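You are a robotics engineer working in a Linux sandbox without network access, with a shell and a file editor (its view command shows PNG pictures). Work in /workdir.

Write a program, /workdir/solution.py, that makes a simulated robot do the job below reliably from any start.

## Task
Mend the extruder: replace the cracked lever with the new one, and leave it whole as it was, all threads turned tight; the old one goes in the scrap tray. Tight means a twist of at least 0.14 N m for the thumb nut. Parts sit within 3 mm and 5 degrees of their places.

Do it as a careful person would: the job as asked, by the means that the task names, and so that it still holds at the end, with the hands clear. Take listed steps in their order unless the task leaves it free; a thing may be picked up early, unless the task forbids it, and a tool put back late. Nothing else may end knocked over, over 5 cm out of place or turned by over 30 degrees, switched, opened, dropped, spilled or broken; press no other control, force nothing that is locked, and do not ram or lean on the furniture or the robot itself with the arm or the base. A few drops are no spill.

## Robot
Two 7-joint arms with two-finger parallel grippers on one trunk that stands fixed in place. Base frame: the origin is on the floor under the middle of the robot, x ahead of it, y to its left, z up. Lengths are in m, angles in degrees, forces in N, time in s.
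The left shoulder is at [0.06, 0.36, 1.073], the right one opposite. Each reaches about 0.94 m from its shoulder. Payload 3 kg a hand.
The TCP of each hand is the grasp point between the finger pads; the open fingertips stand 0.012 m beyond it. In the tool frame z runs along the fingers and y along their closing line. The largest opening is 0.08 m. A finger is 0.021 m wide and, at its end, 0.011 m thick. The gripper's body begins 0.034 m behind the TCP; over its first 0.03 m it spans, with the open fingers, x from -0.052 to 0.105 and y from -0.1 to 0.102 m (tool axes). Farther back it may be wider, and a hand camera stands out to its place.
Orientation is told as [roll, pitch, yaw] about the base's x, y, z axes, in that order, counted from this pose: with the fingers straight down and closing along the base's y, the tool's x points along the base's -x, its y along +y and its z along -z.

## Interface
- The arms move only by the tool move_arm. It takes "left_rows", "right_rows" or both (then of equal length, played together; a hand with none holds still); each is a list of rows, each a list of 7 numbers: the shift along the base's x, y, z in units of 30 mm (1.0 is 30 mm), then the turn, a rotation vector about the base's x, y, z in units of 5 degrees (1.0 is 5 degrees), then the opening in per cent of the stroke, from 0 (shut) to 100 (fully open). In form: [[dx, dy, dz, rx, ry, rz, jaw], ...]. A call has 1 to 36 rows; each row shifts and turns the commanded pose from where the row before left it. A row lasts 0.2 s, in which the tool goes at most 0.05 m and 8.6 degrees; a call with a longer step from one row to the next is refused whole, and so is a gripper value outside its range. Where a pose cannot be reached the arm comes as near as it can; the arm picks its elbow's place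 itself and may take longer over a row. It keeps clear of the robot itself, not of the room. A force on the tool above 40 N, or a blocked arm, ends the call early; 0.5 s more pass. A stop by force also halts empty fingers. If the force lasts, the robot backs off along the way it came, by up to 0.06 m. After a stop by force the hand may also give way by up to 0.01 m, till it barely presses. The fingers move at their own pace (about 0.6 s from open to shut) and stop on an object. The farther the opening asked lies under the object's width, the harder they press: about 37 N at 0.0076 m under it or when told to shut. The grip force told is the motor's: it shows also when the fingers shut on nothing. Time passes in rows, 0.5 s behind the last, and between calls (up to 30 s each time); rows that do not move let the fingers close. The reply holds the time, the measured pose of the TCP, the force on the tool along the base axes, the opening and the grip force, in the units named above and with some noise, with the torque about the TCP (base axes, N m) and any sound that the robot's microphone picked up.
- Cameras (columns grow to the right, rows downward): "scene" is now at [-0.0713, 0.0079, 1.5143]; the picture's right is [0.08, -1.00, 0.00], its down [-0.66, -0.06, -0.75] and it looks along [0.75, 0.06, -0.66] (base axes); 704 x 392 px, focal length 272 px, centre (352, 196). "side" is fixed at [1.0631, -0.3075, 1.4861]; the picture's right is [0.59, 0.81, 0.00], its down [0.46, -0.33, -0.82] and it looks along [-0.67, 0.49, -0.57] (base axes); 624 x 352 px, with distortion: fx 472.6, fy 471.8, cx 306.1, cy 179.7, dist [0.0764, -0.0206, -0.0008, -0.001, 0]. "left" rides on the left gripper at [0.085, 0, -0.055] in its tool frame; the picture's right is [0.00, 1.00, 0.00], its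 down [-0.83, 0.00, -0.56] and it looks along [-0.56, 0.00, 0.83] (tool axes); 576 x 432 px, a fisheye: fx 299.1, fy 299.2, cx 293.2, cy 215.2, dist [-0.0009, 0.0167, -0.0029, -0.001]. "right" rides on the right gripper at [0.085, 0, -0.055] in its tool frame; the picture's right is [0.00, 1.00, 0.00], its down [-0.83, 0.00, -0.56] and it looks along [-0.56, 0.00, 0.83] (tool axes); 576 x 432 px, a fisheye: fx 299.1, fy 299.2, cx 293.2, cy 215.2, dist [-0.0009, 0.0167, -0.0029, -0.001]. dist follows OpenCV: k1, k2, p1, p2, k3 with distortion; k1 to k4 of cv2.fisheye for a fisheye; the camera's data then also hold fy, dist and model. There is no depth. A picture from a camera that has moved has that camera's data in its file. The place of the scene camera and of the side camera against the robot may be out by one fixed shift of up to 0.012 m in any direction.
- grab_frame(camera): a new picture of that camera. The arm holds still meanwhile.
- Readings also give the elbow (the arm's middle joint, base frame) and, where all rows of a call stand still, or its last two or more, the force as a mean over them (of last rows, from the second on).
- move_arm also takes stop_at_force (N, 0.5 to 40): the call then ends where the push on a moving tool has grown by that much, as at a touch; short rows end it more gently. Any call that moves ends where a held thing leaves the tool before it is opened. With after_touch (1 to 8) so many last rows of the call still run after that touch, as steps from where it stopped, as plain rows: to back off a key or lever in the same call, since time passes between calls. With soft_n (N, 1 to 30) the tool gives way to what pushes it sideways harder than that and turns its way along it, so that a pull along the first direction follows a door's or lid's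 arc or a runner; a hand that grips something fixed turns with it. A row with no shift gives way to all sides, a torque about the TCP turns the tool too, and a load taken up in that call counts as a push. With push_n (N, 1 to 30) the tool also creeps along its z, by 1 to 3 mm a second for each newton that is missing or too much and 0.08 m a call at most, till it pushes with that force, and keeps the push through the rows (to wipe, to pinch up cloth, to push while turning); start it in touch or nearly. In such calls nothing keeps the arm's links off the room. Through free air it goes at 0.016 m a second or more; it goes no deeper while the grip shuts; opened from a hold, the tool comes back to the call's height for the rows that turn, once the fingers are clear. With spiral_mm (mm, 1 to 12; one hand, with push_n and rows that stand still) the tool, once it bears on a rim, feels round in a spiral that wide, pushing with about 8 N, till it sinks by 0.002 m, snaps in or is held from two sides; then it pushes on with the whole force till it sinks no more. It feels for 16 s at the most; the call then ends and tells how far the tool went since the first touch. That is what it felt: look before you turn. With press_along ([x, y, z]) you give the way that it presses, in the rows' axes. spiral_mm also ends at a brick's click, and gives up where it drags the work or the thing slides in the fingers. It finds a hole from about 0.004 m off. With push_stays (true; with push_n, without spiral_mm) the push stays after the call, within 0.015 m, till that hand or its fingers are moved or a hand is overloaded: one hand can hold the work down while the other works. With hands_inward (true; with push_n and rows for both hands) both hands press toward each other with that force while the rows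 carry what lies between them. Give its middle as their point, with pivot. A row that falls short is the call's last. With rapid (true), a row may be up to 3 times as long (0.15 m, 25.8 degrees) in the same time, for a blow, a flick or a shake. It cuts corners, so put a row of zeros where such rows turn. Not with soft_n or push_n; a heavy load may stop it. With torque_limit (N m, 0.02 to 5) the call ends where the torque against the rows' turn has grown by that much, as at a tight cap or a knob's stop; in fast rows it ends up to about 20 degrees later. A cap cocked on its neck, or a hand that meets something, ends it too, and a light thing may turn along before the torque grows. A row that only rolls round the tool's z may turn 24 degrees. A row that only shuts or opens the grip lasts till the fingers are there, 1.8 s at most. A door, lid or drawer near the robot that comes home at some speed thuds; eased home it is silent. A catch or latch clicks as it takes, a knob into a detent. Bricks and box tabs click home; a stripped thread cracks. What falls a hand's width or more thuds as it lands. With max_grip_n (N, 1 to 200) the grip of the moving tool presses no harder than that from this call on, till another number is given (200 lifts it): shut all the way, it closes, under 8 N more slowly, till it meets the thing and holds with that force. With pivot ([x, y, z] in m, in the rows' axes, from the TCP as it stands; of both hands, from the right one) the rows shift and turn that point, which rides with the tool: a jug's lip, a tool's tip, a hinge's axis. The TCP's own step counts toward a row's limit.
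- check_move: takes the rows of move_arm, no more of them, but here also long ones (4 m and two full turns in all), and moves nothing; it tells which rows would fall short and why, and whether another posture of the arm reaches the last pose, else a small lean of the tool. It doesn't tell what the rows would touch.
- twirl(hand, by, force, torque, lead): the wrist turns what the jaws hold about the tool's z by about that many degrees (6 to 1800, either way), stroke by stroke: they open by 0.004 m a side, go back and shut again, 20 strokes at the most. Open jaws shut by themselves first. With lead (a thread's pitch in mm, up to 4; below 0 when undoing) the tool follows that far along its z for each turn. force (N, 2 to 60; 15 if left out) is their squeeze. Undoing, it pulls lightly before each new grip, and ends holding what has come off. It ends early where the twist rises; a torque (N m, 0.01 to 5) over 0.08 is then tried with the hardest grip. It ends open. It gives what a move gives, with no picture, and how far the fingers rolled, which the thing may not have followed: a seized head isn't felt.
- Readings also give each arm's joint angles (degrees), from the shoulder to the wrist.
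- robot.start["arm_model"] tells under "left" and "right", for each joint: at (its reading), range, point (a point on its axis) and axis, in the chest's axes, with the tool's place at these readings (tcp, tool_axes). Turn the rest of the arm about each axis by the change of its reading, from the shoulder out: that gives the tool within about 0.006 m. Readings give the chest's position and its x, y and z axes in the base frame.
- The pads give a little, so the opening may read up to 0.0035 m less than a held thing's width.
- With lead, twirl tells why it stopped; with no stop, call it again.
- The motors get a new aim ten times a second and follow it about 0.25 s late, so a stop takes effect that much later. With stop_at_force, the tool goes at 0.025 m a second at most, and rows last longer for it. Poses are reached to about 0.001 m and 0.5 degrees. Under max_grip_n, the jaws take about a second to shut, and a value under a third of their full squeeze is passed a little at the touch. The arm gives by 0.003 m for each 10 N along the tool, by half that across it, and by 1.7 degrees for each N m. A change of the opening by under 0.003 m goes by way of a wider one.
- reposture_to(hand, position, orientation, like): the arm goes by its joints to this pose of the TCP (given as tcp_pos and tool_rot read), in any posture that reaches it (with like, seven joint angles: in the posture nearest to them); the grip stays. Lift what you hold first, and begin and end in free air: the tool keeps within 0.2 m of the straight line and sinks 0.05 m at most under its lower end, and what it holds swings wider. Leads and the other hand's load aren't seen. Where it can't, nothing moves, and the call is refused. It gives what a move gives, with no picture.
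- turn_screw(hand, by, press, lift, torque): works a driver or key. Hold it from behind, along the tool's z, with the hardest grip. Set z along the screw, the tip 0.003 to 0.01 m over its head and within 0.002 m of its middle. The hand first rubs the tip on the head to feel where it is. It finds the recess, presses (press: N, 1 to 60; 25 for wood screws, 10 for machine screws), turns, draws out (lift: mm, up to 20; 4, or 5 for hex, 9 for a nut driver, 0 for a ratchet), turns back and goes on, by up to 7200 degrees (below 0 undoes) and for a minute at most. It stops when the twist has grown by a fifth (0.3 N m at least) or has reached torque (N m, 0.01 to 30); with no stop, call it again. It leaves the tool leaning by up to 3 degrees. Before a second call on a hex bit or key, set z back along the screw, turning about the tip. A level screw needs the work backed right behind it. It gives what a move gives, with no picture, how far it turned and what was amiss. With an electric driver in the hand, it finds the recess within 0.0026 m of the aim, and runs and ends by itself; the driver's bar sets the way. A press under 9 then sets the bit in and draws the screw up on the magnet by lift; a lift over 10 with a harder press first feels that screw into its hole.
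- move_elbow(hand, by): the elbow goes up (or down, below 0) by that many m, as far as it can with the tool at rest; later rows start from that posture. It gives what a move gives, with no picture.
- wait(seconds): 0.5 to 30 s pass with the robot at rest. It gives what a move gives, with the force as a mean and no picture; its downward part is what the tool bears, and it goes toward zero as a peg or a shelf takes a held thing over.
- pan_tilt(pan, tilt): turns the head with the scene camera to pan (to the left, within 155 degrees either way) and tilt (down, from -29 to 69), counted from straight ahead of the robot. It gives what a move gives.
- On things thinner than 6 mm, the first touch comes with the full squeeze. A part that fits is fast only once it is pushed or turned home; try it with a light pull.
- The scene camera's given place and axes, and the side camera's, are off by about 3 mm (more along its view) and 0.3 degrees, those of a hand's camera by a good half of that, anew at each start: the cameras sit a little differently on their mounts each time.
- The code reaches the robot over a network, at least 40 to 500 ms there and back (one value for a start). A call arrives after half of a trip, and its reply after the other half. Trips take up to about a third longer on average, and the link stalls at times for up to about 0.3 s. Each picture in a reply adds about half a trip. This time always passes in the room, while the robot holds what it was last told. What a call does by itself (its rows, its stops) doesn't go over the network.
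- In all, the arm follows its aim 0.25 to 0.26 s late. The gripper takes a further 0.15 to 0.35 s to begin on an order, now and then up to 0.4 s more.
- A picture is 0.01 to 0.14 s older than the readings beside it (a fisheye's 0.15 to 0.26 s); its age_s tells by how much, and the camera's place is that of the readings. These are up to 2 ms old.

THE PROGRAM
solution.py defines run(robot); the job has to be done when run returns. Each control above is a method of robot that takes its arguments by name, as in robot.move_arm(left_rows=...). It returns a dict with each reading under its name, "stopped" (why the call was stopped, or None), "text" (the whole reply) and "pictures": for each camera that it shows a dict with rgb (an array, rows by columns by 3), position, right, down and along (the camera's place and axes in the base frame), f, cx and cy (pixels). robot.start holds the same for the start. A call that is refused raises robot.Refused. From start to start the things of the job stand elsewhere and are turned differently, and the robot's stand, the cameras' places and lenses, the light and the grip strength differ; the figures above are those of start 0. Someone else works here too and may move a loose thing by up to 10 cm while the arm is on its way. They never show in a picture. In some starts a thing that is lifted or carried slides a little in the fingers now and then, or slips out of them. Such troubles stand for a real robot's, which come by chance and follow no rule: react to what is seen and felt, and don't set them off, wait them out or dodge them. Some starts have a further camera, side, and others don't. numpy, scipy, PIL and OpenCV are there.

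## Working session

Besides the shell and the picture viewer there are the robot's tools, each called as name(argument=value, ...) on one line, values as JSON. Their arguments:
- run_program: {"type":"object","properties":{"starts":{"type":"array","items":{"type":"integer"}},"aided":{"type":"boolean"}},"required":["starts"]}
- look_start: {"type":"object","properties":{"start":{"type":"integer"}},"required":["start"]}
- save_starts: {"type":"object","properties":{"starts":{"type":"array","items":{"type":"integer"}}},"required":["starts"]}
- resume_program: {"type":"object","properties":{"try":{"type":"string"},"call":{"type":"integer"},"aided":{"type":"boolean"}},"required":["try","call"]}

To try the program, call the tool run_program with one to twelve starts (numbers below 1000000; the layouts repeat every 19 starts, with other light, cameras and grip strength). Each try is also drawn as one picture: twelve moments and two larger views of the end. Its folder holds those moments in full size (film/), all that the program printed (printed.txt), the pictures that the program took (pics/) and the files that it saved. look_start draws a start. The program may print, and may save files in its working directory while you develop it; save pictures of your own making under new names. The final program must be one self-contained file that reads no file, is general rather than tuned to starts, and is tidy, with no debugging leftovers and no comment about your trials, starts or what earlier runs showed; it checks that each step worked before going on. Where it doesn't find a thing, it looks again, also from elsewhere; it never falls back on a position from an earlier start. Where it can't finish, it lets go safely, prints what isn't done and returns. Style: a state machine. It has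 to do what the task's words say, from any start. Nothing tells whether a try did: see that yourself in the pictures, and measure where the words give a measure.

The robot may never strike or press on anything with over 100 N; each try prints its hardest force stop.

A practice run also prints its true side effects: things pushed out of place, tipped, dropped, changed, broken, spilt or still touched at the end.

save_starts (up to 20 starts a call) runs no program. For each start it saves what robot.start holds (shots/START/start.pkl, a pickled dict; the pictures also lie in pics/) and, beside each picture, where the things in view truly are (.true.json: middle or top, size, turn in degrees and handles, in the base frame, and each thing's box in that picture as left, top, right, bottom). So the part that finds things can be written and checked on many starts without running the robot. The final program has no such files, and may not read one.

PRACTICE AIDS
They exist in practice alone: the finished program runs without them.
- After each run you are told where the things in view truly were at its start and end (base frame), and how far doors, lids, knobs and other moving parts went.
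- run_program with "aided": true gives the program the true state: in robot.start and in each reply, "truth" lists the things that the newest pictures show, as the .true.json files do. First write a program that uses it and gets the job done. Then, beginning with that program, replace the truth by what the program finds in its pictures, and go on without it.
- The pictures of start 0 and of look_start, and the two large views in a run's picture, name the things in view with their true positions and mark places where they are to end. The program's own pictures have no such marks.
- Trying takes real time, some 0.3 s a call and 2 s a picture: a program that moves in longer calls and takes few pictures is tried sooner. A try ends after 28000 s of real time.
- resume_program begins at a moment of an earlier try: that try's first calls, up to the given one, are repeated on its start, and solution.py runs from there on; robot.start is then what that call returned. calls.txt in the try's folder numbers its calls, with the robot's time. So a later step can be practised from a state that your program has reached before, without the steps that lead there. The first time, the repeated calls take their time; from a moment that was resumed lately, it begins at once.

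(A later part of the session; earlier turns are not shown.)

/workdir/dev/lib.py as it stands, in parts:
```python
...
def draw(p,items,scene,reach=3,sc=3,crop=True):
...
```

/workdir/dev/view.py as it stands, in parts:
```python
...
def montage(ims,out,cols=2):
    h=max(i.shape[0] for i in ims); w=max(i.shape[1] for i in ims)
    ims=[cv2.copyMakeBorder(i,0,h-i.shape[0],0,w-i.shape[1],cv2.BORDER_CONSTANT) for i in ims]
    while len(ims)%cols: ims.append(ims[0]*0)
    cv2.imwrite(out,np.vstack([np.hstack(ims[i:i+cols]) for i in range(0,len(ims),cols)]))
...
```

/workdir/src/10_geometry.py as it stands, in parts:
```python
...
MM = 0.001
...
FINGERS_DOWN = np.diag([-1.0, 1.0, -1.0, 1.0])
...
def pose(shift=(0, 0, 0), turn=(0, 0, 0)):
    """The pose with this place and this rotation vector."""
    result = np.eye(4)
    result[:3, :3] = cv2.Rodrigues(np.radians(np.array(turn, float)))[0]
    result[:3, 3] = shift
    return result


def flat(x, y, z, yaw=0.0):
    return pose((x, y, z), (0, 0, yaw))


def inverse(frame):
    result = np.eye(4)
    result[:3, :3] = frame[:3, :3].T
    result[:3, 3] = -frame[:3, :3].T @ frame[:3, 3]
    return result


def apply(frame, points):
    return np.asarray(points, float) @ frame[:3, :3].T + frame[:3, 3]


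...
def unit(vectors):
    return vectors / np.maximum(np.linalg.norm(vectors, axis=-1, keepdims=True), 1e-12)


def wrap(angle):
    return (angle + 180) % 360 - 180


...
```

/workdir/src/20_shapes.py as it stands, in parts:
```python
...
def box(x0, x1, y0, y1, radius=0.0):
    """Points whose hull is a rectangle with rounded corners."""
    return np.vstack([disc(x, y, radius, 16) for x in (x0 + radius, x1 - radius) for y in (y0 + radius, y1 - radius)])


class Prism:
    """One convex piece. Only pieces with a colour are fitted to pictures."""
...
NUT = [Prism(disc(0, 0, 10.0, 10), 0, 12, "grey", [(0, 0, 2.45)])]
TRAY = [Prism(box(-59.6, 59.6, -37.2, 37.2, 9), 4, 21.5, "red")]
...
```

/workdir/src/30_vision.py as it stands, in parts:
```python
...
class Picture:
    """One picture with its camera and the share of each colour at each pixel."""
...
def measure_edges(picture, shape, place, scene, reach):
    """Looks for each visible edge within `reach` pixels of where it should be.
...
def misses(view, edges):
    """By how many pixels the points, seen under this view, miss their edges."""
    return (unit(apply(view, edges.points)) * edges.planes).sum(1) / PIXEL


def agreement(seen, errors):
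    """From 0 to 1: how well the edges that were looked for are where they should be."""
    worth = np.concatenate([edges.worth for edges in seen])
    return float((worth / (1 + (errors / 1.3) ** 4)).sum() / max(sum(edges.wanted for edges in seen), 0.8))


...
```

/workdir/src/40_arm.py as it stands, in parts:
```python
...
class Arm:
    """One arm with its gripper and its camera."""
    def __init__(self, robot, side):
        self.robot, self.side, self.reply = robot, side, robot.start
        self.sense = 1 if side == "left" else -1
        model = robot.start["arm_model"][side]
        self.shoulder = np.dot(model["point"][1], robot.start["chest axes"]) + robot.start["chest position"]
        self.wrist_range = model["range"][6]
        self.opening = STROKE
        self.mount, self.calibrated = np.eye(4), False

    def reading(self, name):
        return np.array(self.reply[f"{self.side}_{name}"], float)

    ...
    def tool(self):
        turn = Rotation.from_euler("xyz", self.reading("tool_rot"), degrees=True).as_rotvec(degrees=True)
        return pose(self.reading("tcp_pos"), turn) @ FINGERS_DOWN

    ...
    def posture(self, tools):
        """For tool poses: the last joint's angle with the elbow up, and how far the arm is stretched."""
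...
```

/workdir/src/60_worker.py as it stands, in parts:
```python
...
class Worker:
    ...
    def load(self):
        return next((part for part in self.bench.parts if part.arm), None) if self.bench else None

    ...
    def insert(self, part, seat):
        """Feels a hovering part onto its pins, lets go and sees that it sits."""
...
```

```bash
cd /workdir && ls runs/009_start0 | head -20 && ls runs/009_start0/pics | head -5 && du -sh runs/009_start0 && cat dev/lib.py dev/view.py && grep -n "Setback\|REFUSED" runs/009_start0/printed.txt | cut -c1-200 | head -20
```

```text
calls.txt
film
film.png
log.pkl
pics
printed.txt
solution.py
000_left.json
000_left.png
000_right.json
000_right.png
000_scene.json
131M	runs/009_start0
import glob,pickle,sys,os
sys.path.insert(0,'/workdir/dev')
for f in sorted(glob.glob('/workdir/src/*.py')):
    exec(compile(open(f).read(),f,'exec'))
from view import load,montage
np.set_printoptions(precision=3,suppress=True,linewidth=170)
class FakeArm:
    def __init__(s): s.mount=np.eye(4)
CAM_IN_TOOL=np.eye(4); CAM_IN_TOOL[:3]=np.c_[[0,1,0],[-0.8268,0,-0.5625],[-0.5625,0,0.8268],[0.085,0,-0.055]]
CAM_IN_TOOL[:3,:3]=Rotation.from_matrix(CAM_IN_TOOL[:3,:3]).as_matrix()
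def pic(f,arm):
    d=load(f); T=np.eye(4); T[:3,:3]=d['R']; T[:3,3]=d['tcp']; arm.tool=T; arm.gap=d.get('gap',0.08)
    p=Picture(d,arm); p.name=os.path.basename(f)[:-4]; return p
def draw(p,items,scene,reach=3,sc=3,crop=True):
    im=cv2.resize(p.rgb[:,:,::-1].astype(np.uint8),None,fx=sc,fy=sc,interpolation=cv2.INTER_CUBIC); allp=[]
    def px(r): return (p.pixels(r)+0.5)*sc-0.5
    for shape,place in items:
        for piece,h,pts,rays,ac in visible_edges(p,shape,place,scene):
            for q in px(rays): cv2.circle(im,tuple(np.round(q*4).astype(int)),4,(255,0,0),-1,cv2.LINE_AA,2); allp.append(q)
        ed=measure_edges(p,shape,place,scene,reach); pts,pl=ed[:2]; v=inverse(p.camera)@place
        r=unit(apply(v,pts)); m=misses(v,ed)
        for q,e in zip(px(r-(m*PIXEL)[:,None]*pl),m): cv2.circle(im,tuple(np.round(q*4).astype(int)),4,(255,0,255) if abs(e)<1 else (0,0,255),-1,cv2.LINE_AA,2)
    if crop and allp:
        a=np.maximum(np.min(allp,0)-15*sc,0).astype(int); b=(np.max(allp,0)+15*sc).astype(int); im=im[a[1]:b[1],a[0]:b[0]].copy()
    cv2.putText(im,getattr(p,'name',''),(5,18),0,0.6,(255,0,255),2)
    return im
def rect(p,place,z,x0,x1,y0,y1,res=0.125):
    u,v=np.meshgrid(np.arange(x0,x1,res),np.arange(y1,y0,-res))
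    return p.sample(p.rgb,apply(inverse(p.camera)@place,np.stack([u,v,u*0+z],-1)*MM))
def gridded(im,x0,x1,y0,y1,res=0.125,step=5,tag=''):
    im=np.ascontiguousarray(np.clip(im,0,255).astype(np.uint8)[:,:,::-1])
    for x in range(int(math.ceil(x0/step))*step,int(x1),step):
        for y in range(int(math.ceil(y0/step))*step,int(y1),step):
            cv2.drawMarker(im,(int(round((x-x0)/res)),int(round((y1-y)/res))),(255,0,255),cv2.MARKER_CROSS,5 if x%10 or y%10 else 9,1)
            if x==int(math.ceil(x0/step))*step and y%10==0: cv2.putText(im,str(y),(0,int((y1-y)/res)-3),0,0.45,(255,255,0),1)
        if x%10==0: cv2.putText(im,str(x),(int((x-x0)/res)-8,12),0,0.45,(255,255,0),1)
    cv2.putText(im,tag,(30,32),0,0.6,(255,0,255),2)
    return im
def run8():
    arm=FakeArm(); arm.mount=pose(np.array([0.68,1.58,-0.36])*MM,[0.07,-0.063,0.065]); E=flat(0.6664,0.0834,0.9,-135)@flat(0.00022,-0.00034,0.0002,-0.1)
    return arm,E,lambda *ns:[pic(glob.glob(f'runs/008_start0/g_{n:02d}*.pkl')[0],arm) for n in ns]

def stats(P,items,scene):
    S=collections.defaultdict(list)
    for p in P:
        for k,(s,pl) in enumerate(items):
            for j,piece in enumerate(s):
                ed=measure_edges(p,[piece],pl,scene,3); a=ed.points; v=inverse(p.camera)@pl; m=misses(v,ed)
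                for q,e,d in zip(a,m,np.linalg.norm(apply(v,a),axis=1)):
                    h=[i for i,(x,y,r) in enumerate(piece.holes) if abs(np.hypot(q[0]-x,q[1]-y)-r)<1e-5]
                    S[(k,j,'hole%d'%h[0] if h else 'top' if q[2]>piece.z1-1e-6 else 'bot' if q[2]<piece.z0+1e-6 else 'vert')].append((e,e*PIXEL*d*1000))
    for k in sorted(S): print('  ',k,len(S[k]),'px %.2f +- %.2f  mm %.2f'%(np.median(S[k],0)[0],np.std(S[k],0)[0],np.median(S[k],0)[1]))
def six(T): return np.r_[T[:3,3]*1000,Rotation.from_matrix(T[:3,:3]).as_rotvec(degrees=True)].round(2)
import sys,pickle,cv2,numpy as np
def load(f): return pickle.load(open(f,'rb'))
def montage(ims,out,cols=2):
    h=max(i.shape[0] for i in ims); w=max(i.shape[1] for i in ims)
    ims=[cv2.copyMakeBorder(i,0,h-i.shape[0],0,w-i.shape[1],cv2.BORDER_CONSTANT) for i in ims]
    while len(ims)%cols: ims.append(ims[0]*0)
    cv2.imwrite(out,np.vstack([np.hstack(ims[i:i+cols]) for i in range(0,len(ims),cols)]))
if __name__=='__main__':
    out=sys.argv[1]; x0,y0,x1,y1,sc,cols=map(float,sys.argv[2].split(','))
    ims=[]
    for f in sys.argv[3:]:
        im=load(f)['rgb'][:,:,::-1] if f.endswith('pkl') else cv2.imread(f)
        im=cv2.resize(im[int(y0):int(y1),int(x0):int(x1)],None,fx=sc,fy=sc,interpolation=cv2.INTER_CUBIC)
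        cv2.putText(im,f.split('/')[-1][:-4],(5,18),0,0.6,(255,0,255),2); ims.append(im)
    montage(ims,out,int(cols))
103:Setback (undo the thumb nuts): the thumb nut does not come to rest there
```

```bash
cd /workdir && cat >> dev/lib.py <<'EOF'

import re
class Log:
    """log.pkl of a run: .entries[n] = (name, kwargs, reply); .pic(n) Picture with calibrated mount; .truth(n)"""
    def __init__(s, folder):
        folder=glob.glob(f'/workdir/runs/{folder}*')[0]; s.folder=folder
        s.entries=[]; f=open(folder+'/log.pkl','rb')
        try:
            while True: s.entries.append(pickle.load(f))
        except Exception: pass
        s.mount={}; s.E=None
        for l in open(folder+'/printed.txt'):
            m=re.match(r'\s+calibrated (\w+) q \S+ mount \[(.*?)\] extruder \[(.*?)\]',l)
            if m:
                a,b=(np.array(m.group(k).split(),float) for k in (2,3)); s.mount[m.group(1)]=pose(a[:3]*MM,a[3:]); s.E=pose(b[:3]*MM,b[3:])
        s.frames=[n for n,e in enumerate(s.entries) if e[0]=='grab_frame' and isinstance(e[2],dict)]
    def reply(s,n):
        while not (isinstance(s.entries[n][2],dict) and 'left_tcp_pos' in s.entries[n][2]): n-=1
        return s.entries[n][2]
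    def pic(s,n):
        side=s.entries[n][1]['camera']; d=dict(s.entries[n][2]['pictures'][side]); d['rgb']=cv2.imdecode(d['rgb'],1)
        a=Arm.__new__(Arm); a.side=side; a.reply=s.reply(n); a.mount=s.mount.get(side,np.eye(4))
        p=Picture(d,a); p.name=f'{os.path.basename(s.folder)} #{n}'; return p
    def truth(s,n): return s.entries[n][2].get('truth') or []
EOF
cat > /tmp/a.py <<'EOF'
import sys; sys.path.insert(0,'/workdir/dev')
from lib import *
L=Log('009')
print(L.entries[84][2]['text'][:1500])
print([t for t in L.truth(187) if 'tray' in t['name']])
ims=[L.pic(n).rgb[:,:,::-1].astype(np.uint8) for n in (83,187,191,200)]
montage(ims,'v/a.png',2)
EOF
python3 /tmp/a.py
```

```text
time_s: 134.9
left_tcp_pos: [0.7162, 0.2, 0.9271]
left_tool_rot: [-0.2, -1.3, -59.7]
left_wrist_force: [0.3, 2.3, 0.3]
left_torque: [-0.12, 0.0, -0.07]
left_finger_gap: 0.0189
left_gripper_force: 36.7
left_joint angles: [2.1, 31.1, 13.1, 97.4, -7.3, 51.6, -41.8]
left_elbow: [0.2917, 0.336, 1.3016]
right_tcp_pos: [0.3898, -0.3989, 1.2513]
right_tool_rot: [0.0, 0.0, 0.0]
right_wrist_force: [0.9, 0.0, 0.2]
right_torque: [0.04, -0.04, -0.01]
right_finger_gap: 0.0802
right_gripper_force: 0.0
right_joint angles: [10.4, -40.8, -11.2, 128.5, -7.3, 91.7, 1.7]
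right_elbow: [-0.0805, -0.3996, 1.3637]
left joints allow a turn about the tool's z of: [190.0, -190.0]
chest position: [-0.0, 0.0001, 1.0729]
chest axes: [[1.0, 0.0, 0.0], [0.0, 1.0, 0.0], [0.0, 0.0, 1.0]]
head pan, tilt: [4.9, 41.4]
stopped in row 6 (left hand): the force on the tool changed by as much as was asked; the commanded pose now lies on the row's line, as far along as the tool got
[{'name': 'scrap tray', 'top': [0.617, -0.061, 0.904], 'size': [0.114, 0.069], 'yaw': -132.0}, {'name': 'scrap tray', 'centre': [0.617, -0.061, 0.911], 'size': [0.12, 0.075, 0.022], 'yaw': -132.0, 'tilt': 0, 'foot_top_z': [0.9, 0.922]}]
```

View /workdir/v/a.png

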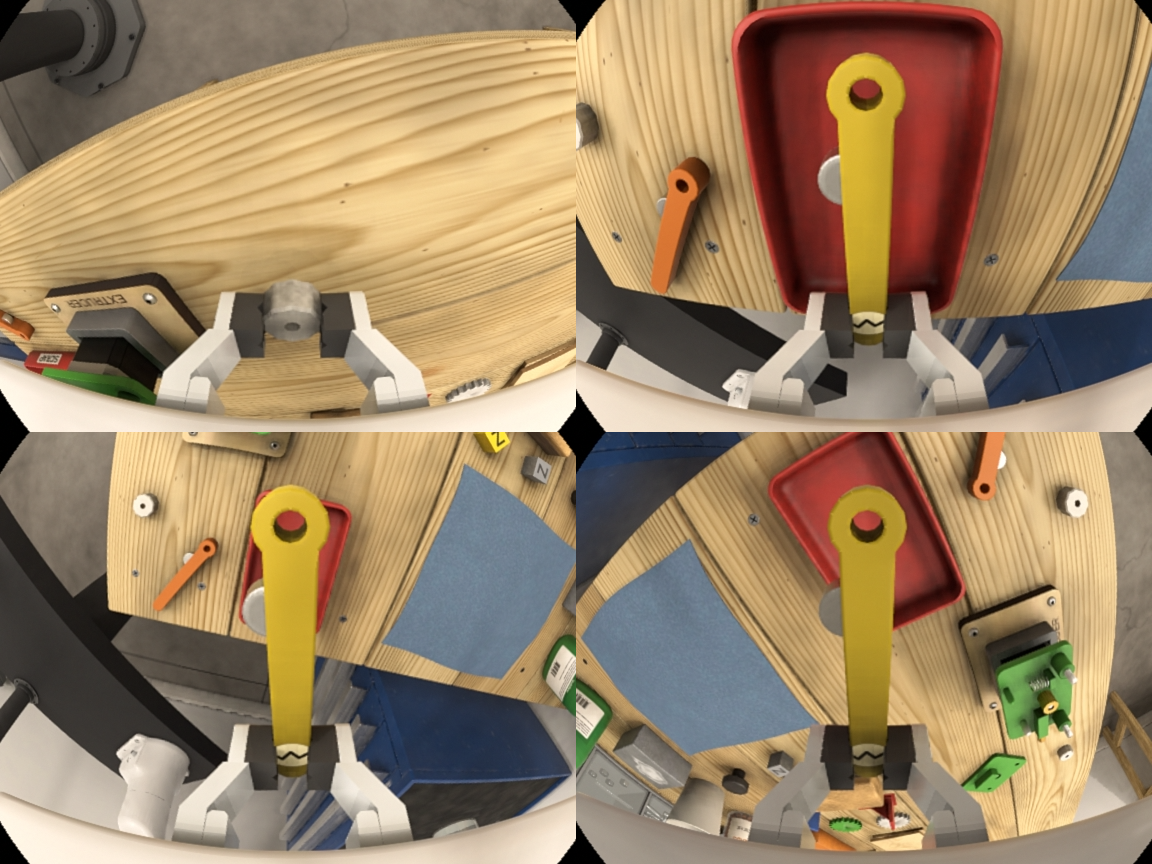

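```bash
cd /workdir && cat > /tmp/a.py <<'EOF'
import sys; sys.path.insert(0,'/workdir/dev')
from lib import *
L=Log('009')
T=flat(0.6168,-0.0608,0.9,-131.6)
ims=[]
for n in (187,200,21,24):
    p=L.pic(n); ims.append(draw(p,[(TRAY,T)],[(TRAY,T)],reach=5,sc=2 if n>100 else 5))
montage(ims,'v/a.png',2)
EOF
python3 /tmp/a.py
```

```text
(no output)
```

View /workdir/v/a.png

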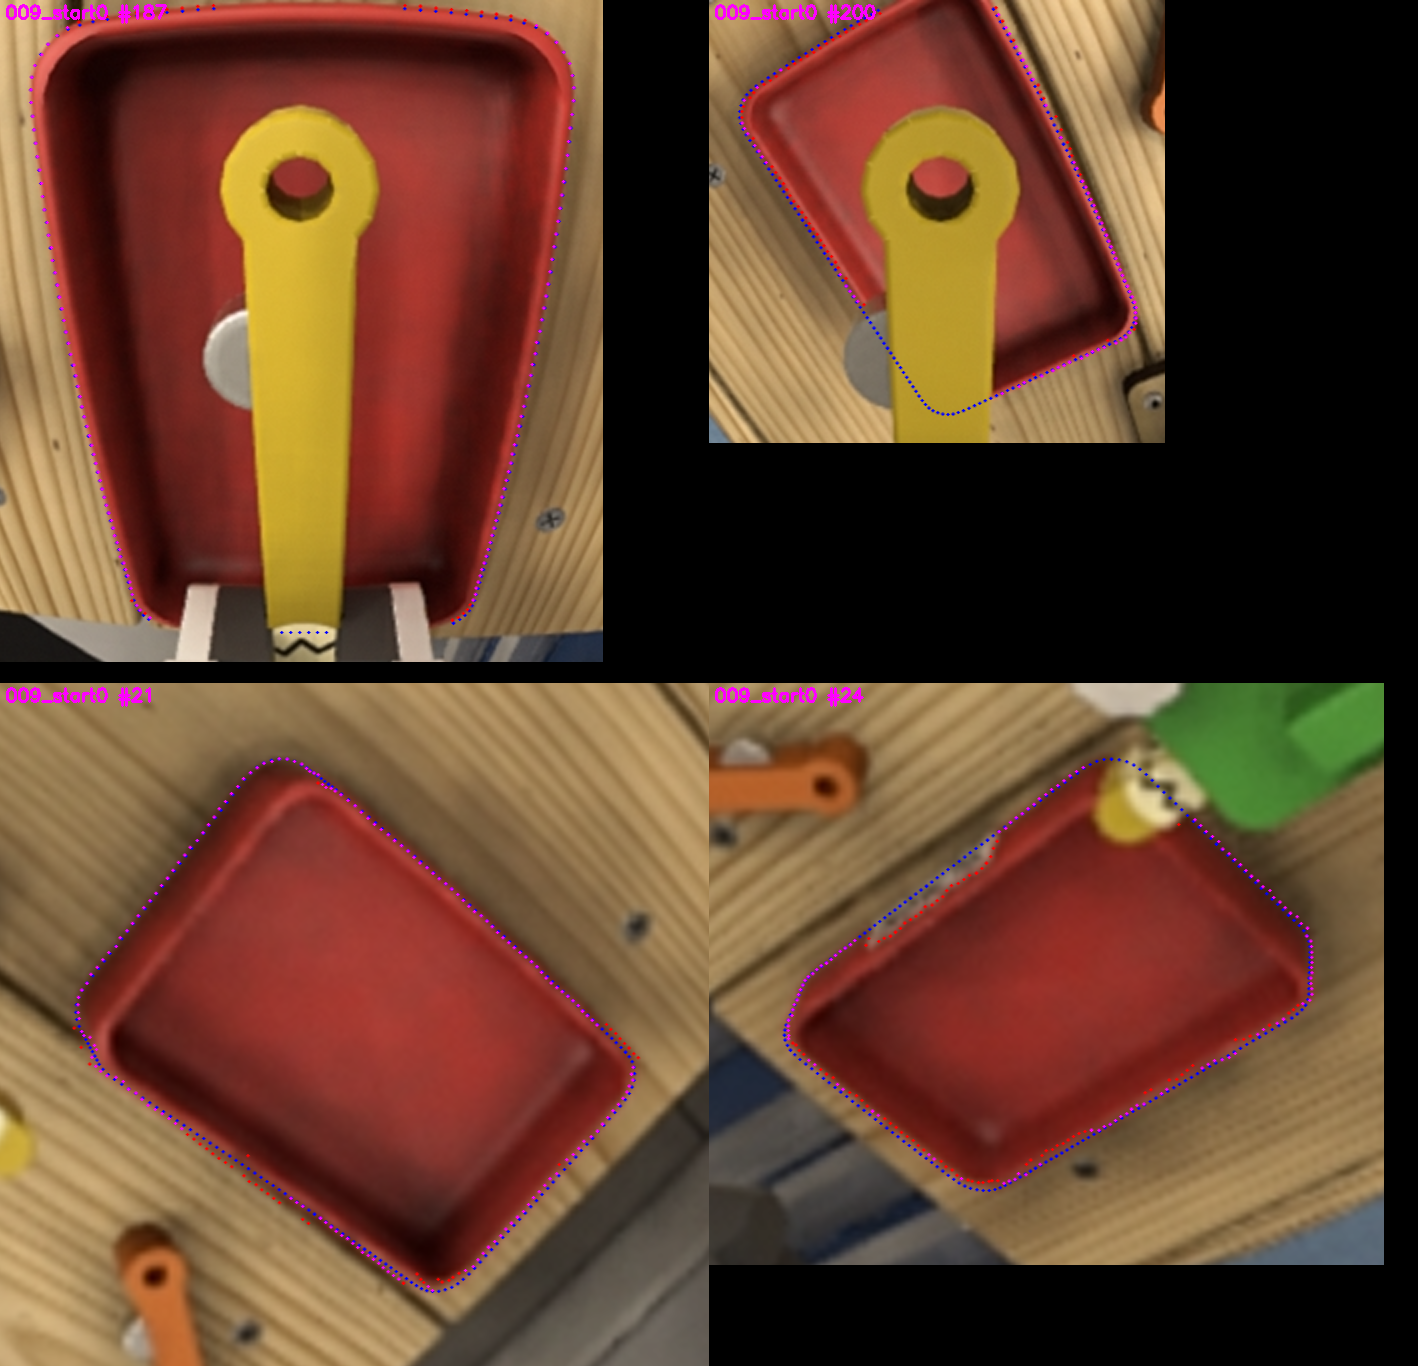

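```bash
cd /workdir && cat > /tmp/a.py <<'EOF'
import sys; sys.path.insert(0,'/workdir/dev')
from lib import *
from scipy.optimize import least_squares
L=Log('009')
P=[L.pic(n) for n in (21,24,27,187,191,194,197,200,204,221)]
x=np.array([616.8,-60.8,-131.6,59.6,37.2,9,4,21.5])
def mk(x): return [Prism(box(-x[3],x[3],-x[4],x[4],x[5]),x[6],x[7],'red')], flat(x[0]*MM,x[1]*MM,0.9,x[2])
for it in range(4):
    S,T=mk(x); seen=[measure_edges(p,S,T,[(S,T)],5) for p in P]; x0=x.copy()
    def res(x):
        out=[]
        for p,e in zip(P,seen):
            q=e.points/MM; c0=np.array([x0[3]-x0[5],x0[4]-x0[5]]); c=np.array([x[3]-x[5],x[4]-x[5]])
            core=np.clip(q[:,:2],-c0,c0); d=(q[:,:2]-core)/x0[5]
            n=np.c_[core/c0*c+d*x[5], x[6]+(q[:,2]-x0[6])/(x0[7]-x0[6])*(x[7]-x[6])]*MM
            out.append(misses(inverse(p.camera)@flat(x[0]*MM,x[1]*MM,0.9,x[2]),e._replace(points=n)))
        return np.concatenate(out)
    r=least_squares(res,x,loss='cauchy',f_scale=0.5); x=r.x; print(x,np.median(np.abs(r.fun)))
S,T=mk(x)
for p in P:
    e=measure_edges(p,S,T,[(S,T)],2); m=misses(inverse(p.camera)@T,e); print(p.name,round(agreement([e],m),2),np.median(m).round(2),m.std().round(2))
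EOF
python3 /tmp/a.py
```

```text
[ 617.079  -60.235 -131.683   59.49    37.439    9.215    4.467   20.722] 0.3631947802242773
[ 617.091  -60.222 -131.668   59.464   37.42     9.145    4.403   20.757] 0.37392866795904195
[ 617.089  -60.23  -131.663   59.473   37.423    9.155    4.41    20.749] 0.3742709686860559
[ 617.072  -60.244 -131.669   59.494   37.42     9.173    4.419   20.761] 0.38520991803501414
009_start0 #21 0.89 0.03 0.67
009_start0 #24 0.75 0.16 0.66
009_start0 #27 0.86 0.4 0.67
009_start0 #187 0.94 -0.06 0.38
009_start0 #191 0.53 0.05 0.78
009_start0 #194 0.45 0.36 0.77
009_start0 #197 0.5 0.1 0.5
009_start0 #200 0.65 -0.04 0.82
009_start0 #204 0.9 -0.21 0.58
009_start0 #221 0.91 -0.02 0.46
```

```bash
cd /workdir && cat > /tmp/b.py <<'EOF'
import sys; sys.path.insert(0,'/workdir/dev')
from lib import *
L=Log('009')
ims=[]
for n,yaw in ((78,0),(83,0),(89,0),(145,0)):
    p=L.pic(n); t=[t for t in L.truth(n) if t['name']=='thumb nut' and np.linalg.norm(np.array(t['centre'])-p.tool[:3,3])<0.02][0]
    c=apply(inverse(p.tool),t['centre']); print(c*1000)
    T=p.tool@flat(0,0,c[2]+0.006)@FINGERS_DOWN
    ims.append(draw(p,[(NUT,T)],[(NUT,T)],reach=5,sc=7))
montage(ims,'v/a.png',2)
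EOF
python3 /tmp/b.py
```

```text
[0.628 0.399 7.898]
[0.537 0.001 7.394]
[1.11  0.516 7.879]
[0.707 0.174 8.5  ]
```

View /workdir/v/a.png

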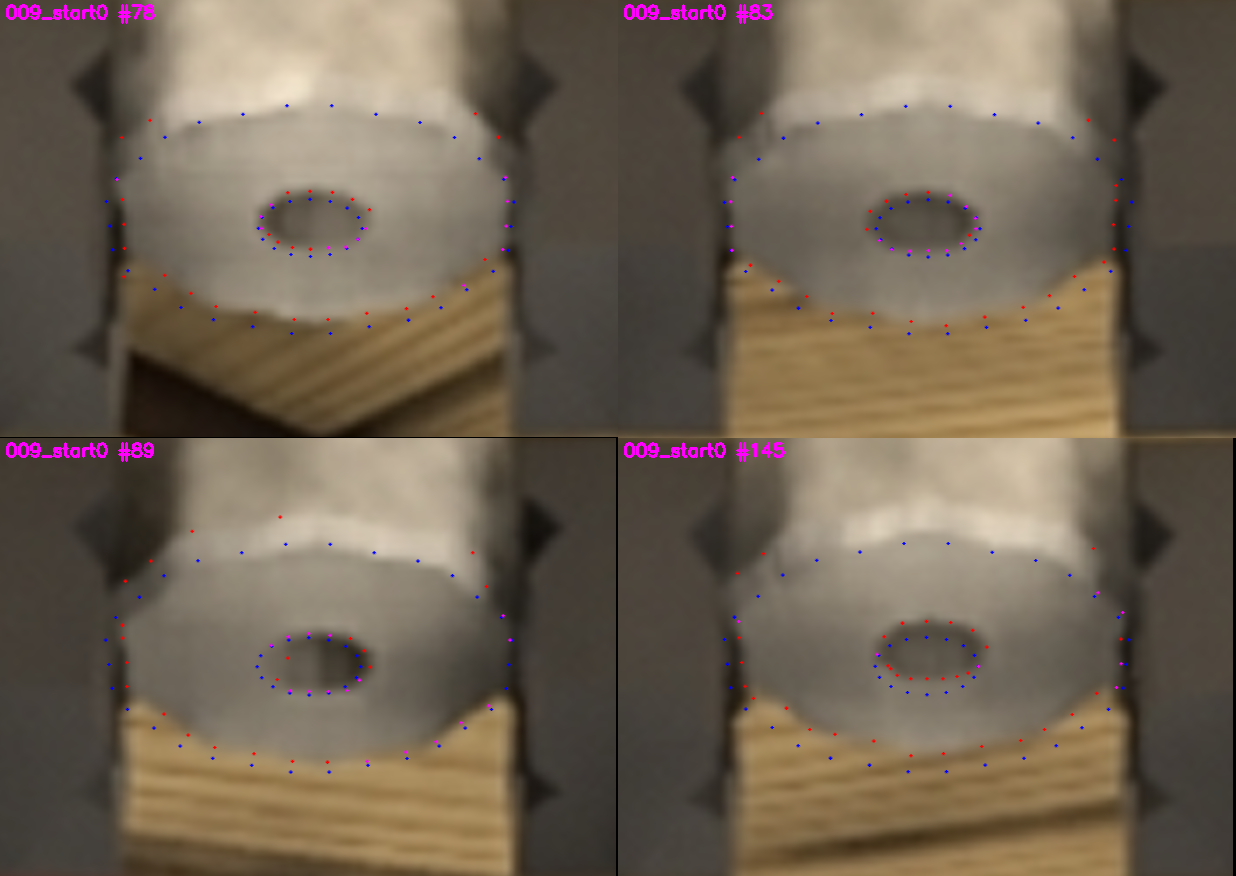

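```bash
cd /workdir && cat > /tmp/b.py <<'EOF'
import sys; sys.path.insert(0,'/workdir/dev')
from lib import *
L=Log('009')
for n in (0,2,28,34,100,161,183,300,400,500,600,681,692,693):
    r=L.reply(n); print(n,r['left_joint angles'],r['left_elbow'],r['left_tcp_pos'])
print(L.entries[0][2]['arm_model']['left']['range'])
print(L.entries[693][2]['text'])
EOF
python3 /tmp/b.py
```

```text
0 [0.2, -7.5, 2.7, 109.4, 0.4, 78.1, 2.8] [0.1022, 0.3529, 1.3997] [0.5807, 0.3319, 1.1915]
2 [14.8, 25.4, 10.5, 90.4, -4.9, 64.7, 56.2] [0.2571, 0.291, 1.3238] [0.682, 0.0899, 1.0269]
28 [-16.6, 29.8, 46.3, 94.4, -23.2, 65.7, -171.3] [0.2763, 0.3624, 1.3184] [0.6759, 0.1154, 1.0243]
34 [20.2, 24.2, 1.7, 97.5, -1.3, 58.3, 88.7] [0.2487, 0.2874, 1.3276] [0.6763, 0.1163, 0.9884]
100 [-1.3, 23.5, 31.2, 103.0, -14.3, 57.3, -171.2] [0.2531, 0.3218, 1.3377] [0.6338, 0.0742, 0.9874]
161 [-2.7, 42.6, 26.4, 70.1, -25.2, 58.0, -153.8] [0.3325, 0.3345, 1.2533] [0.8254, 0.1656, 1.0268]
183 [6.4, 24.6, 27.0, 94.5, -12.3, 63.8, -98.2] [0.2525, 0.3013, 1.3331] [0.6395, 0.035, 1.0262]
300 [20.2, 35.0, 19.7, 75.6, -11.8, 71.3, 60.5] [0.2775, 0.2482, 1.2872] [0.6554, -0.0475, 1.0345]
400 [5.5, 15.5, 38.0, 97.7, -10.3, 70.4, 65.8] [0.201, 0.2956, 1.3595] [0.5436, -0.0365, 1.0999]
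500 [11.3, 30.9, 35.1, 76.6, -17.6, 77.5, 56.2] [0.2665, 0.2719, 1.3103] [0.618, -0.0593, 1.0995]
600 [-5.9, 45.8, 67.9, 73.9, -41.7, 86.3, -132.2] [0.3135, 0.3094, 1.2713] [0.6175, -0.0603, 1.1002]
681 [-3.0, 43.5, 59.4, 83.8, -37.7, 73.9, -71.6] [0.3114, 0.2981, 1.2721] [0.5953, -0.0846, 1.0253]
692 [-4.8, 56.9, 62.3, 62.4, -47.9, 85.2, -163.1] [0.349, 0.3108, 1.2123] [0.717, 0.0043, 1.0253]
693 [-132.2, 51.2, 148.1, 126.6, -24.7, 99.2, 22.7] [-0.0434, 0.5389, 1.3255] [0.3903, 0.3983, 1.2531]
[[-164.0, 164.0], [-99.0, 99.0], [-164.0, 164.0], [6.0, 174.0], [-164.0, 164.0], [-33.0, 179.0], [-209.0, 119.0]]
time_s: 920.2
left_tcp_pos: [0.3903, 0.3983, 1.2531]
left_tool_rot: [0.1, 0.1, 0.3]
left_wrist_force: [-0.4, -0.3, 0.4]
left_torque: [-0.03, -0.04, -0.03]
left_finger_gap: 0.0166
left_gripper_force: 0.0
left_joint angles: [-132.2, 51.2, 148.1, 126.6, -24.7, 99.2, 22.7]
left_elbow: [-0.0434, 0.5389, 1.3255]
right_tcp_pos: [0.3896, -0.3988, 1.2513]
right_tool_rot: [0.0, 0.0, 0.0]
right_wrist_force: [0.0, -0.1, -0.3]
right_torque: [0.0, 0.0, 0.02]
right_finger_gap: 0.0802
right_gripper_force: 0.0
right_joint angles: [9.6, -40.7, -10.7, 128.6, -7.0, 91.6, 1.2]
right_elbow: [-0.0795, -0.4001, 1.3634]
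left joints allow a turn about the tool's z of: [280.0, -110.0]
chest position: [-0.0001, 0.0002, 1.0729]
chest axes: [[1.0, 0.0, 0.0001], [0.0, 1.0, -0.0001], [-0.0001, 0.0001, 1.0]]
head pan, tilt: [4.9, 41.4]
```

```bash
cd /workdir && grep -c raise_elbow runs/009_start0/printed.txt; cat > /tmp/b.py <<'EOF'
import sys; sys.path.insert(0,'/workdir/dev')
from lib import *
L=Log('009')
class R: start=L.entries[0][2]
a=Arm(R,'left')
for n in (0,2,28,34,100,161,183,300,400,500,600,681,692,693):
    a.reply=L.reply(n); e=a.reading('elbow')-a.shoulder; d=unit((a.tool[:3,3]-a.shoulder)*(1,1,0))
    print(n,a.reading('joint angles'),'drift %.0f'%wrap(a.wrist-a.posture(a.tool)[0]),'elbow aside %.3f up %.3f'%(np.cross(d,e)[2],e[2]))
EOF
python3 /tmp/b.py; grep raise_elbow runs/009_start0/printed.txt | cut -c1-250 | head
```

```text
0
0 [  0.2  -7.5   2.7 109.4   0.4  78.1   2.8] drift -0 elbow aside -0.005 up 0.327
2 [14.8 25.4 10.5 90.4 -4.9 64.7 56.2] drift 3 elbow aside 0.015 up 0.251
28 [ -16.6   29.8   46.3   94.4  -23.2   65.7 -171.3] drift 14 elbow aside 0.082 up 0.246
34 [20.2 24.2  1.7 97.5 -1.3 58.3 88.7] drift 1 elbow aside 0.002 up 0.255
100 [  -1.3   23.5   31.2  103.   -14.3   57.3 -171.2] drift 9 elbow aside 0.052 up 0.265
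161 [  -2.7   42.6   26.4   70.1  -25.2   58.  -153.8] drift 9 elbow aside 0.042 up 0.180
183 [  6.4  24.6  27.   94.5 -12.3  63.8 -98.2] drift 7 elbow aside 0.043 up 0.260
300 [ 20.2  35.   19.7  75.6 -11.8  71.3  60.5] drift 6 elbow aside 0.031 up 0.214
400 [  5.5  15.5  38.   97.7 -10.3  70.4  65.8] drift 7 elbow aside 0.040 up 0.287
500 [ 11.3  30.9  35.1  76.6 -17.6  77.5  56.2] drift 9 elbow aside 0.054 up 0.237
600 [  -5.9   45.8   67.9   73.9  -41.7   86.3 -132.2] drift 20 elbow aside 0.112 up 0.198
681 [ -3.   43.5  59.4  83.8 -37.7  73.9 -71.6] drift 20 elbow aside 0.113 up 0.199
692 [  -4.8   56.9   62.3   62.4  -47.9   85.2 -163.1] drift 19 elbow aside 0.094 up 0.139
693 [-132.2   51.2  148.1  126.6  -24.7   99.2   22.7] drift 29 elbow aside 0.189 up 0.253
```

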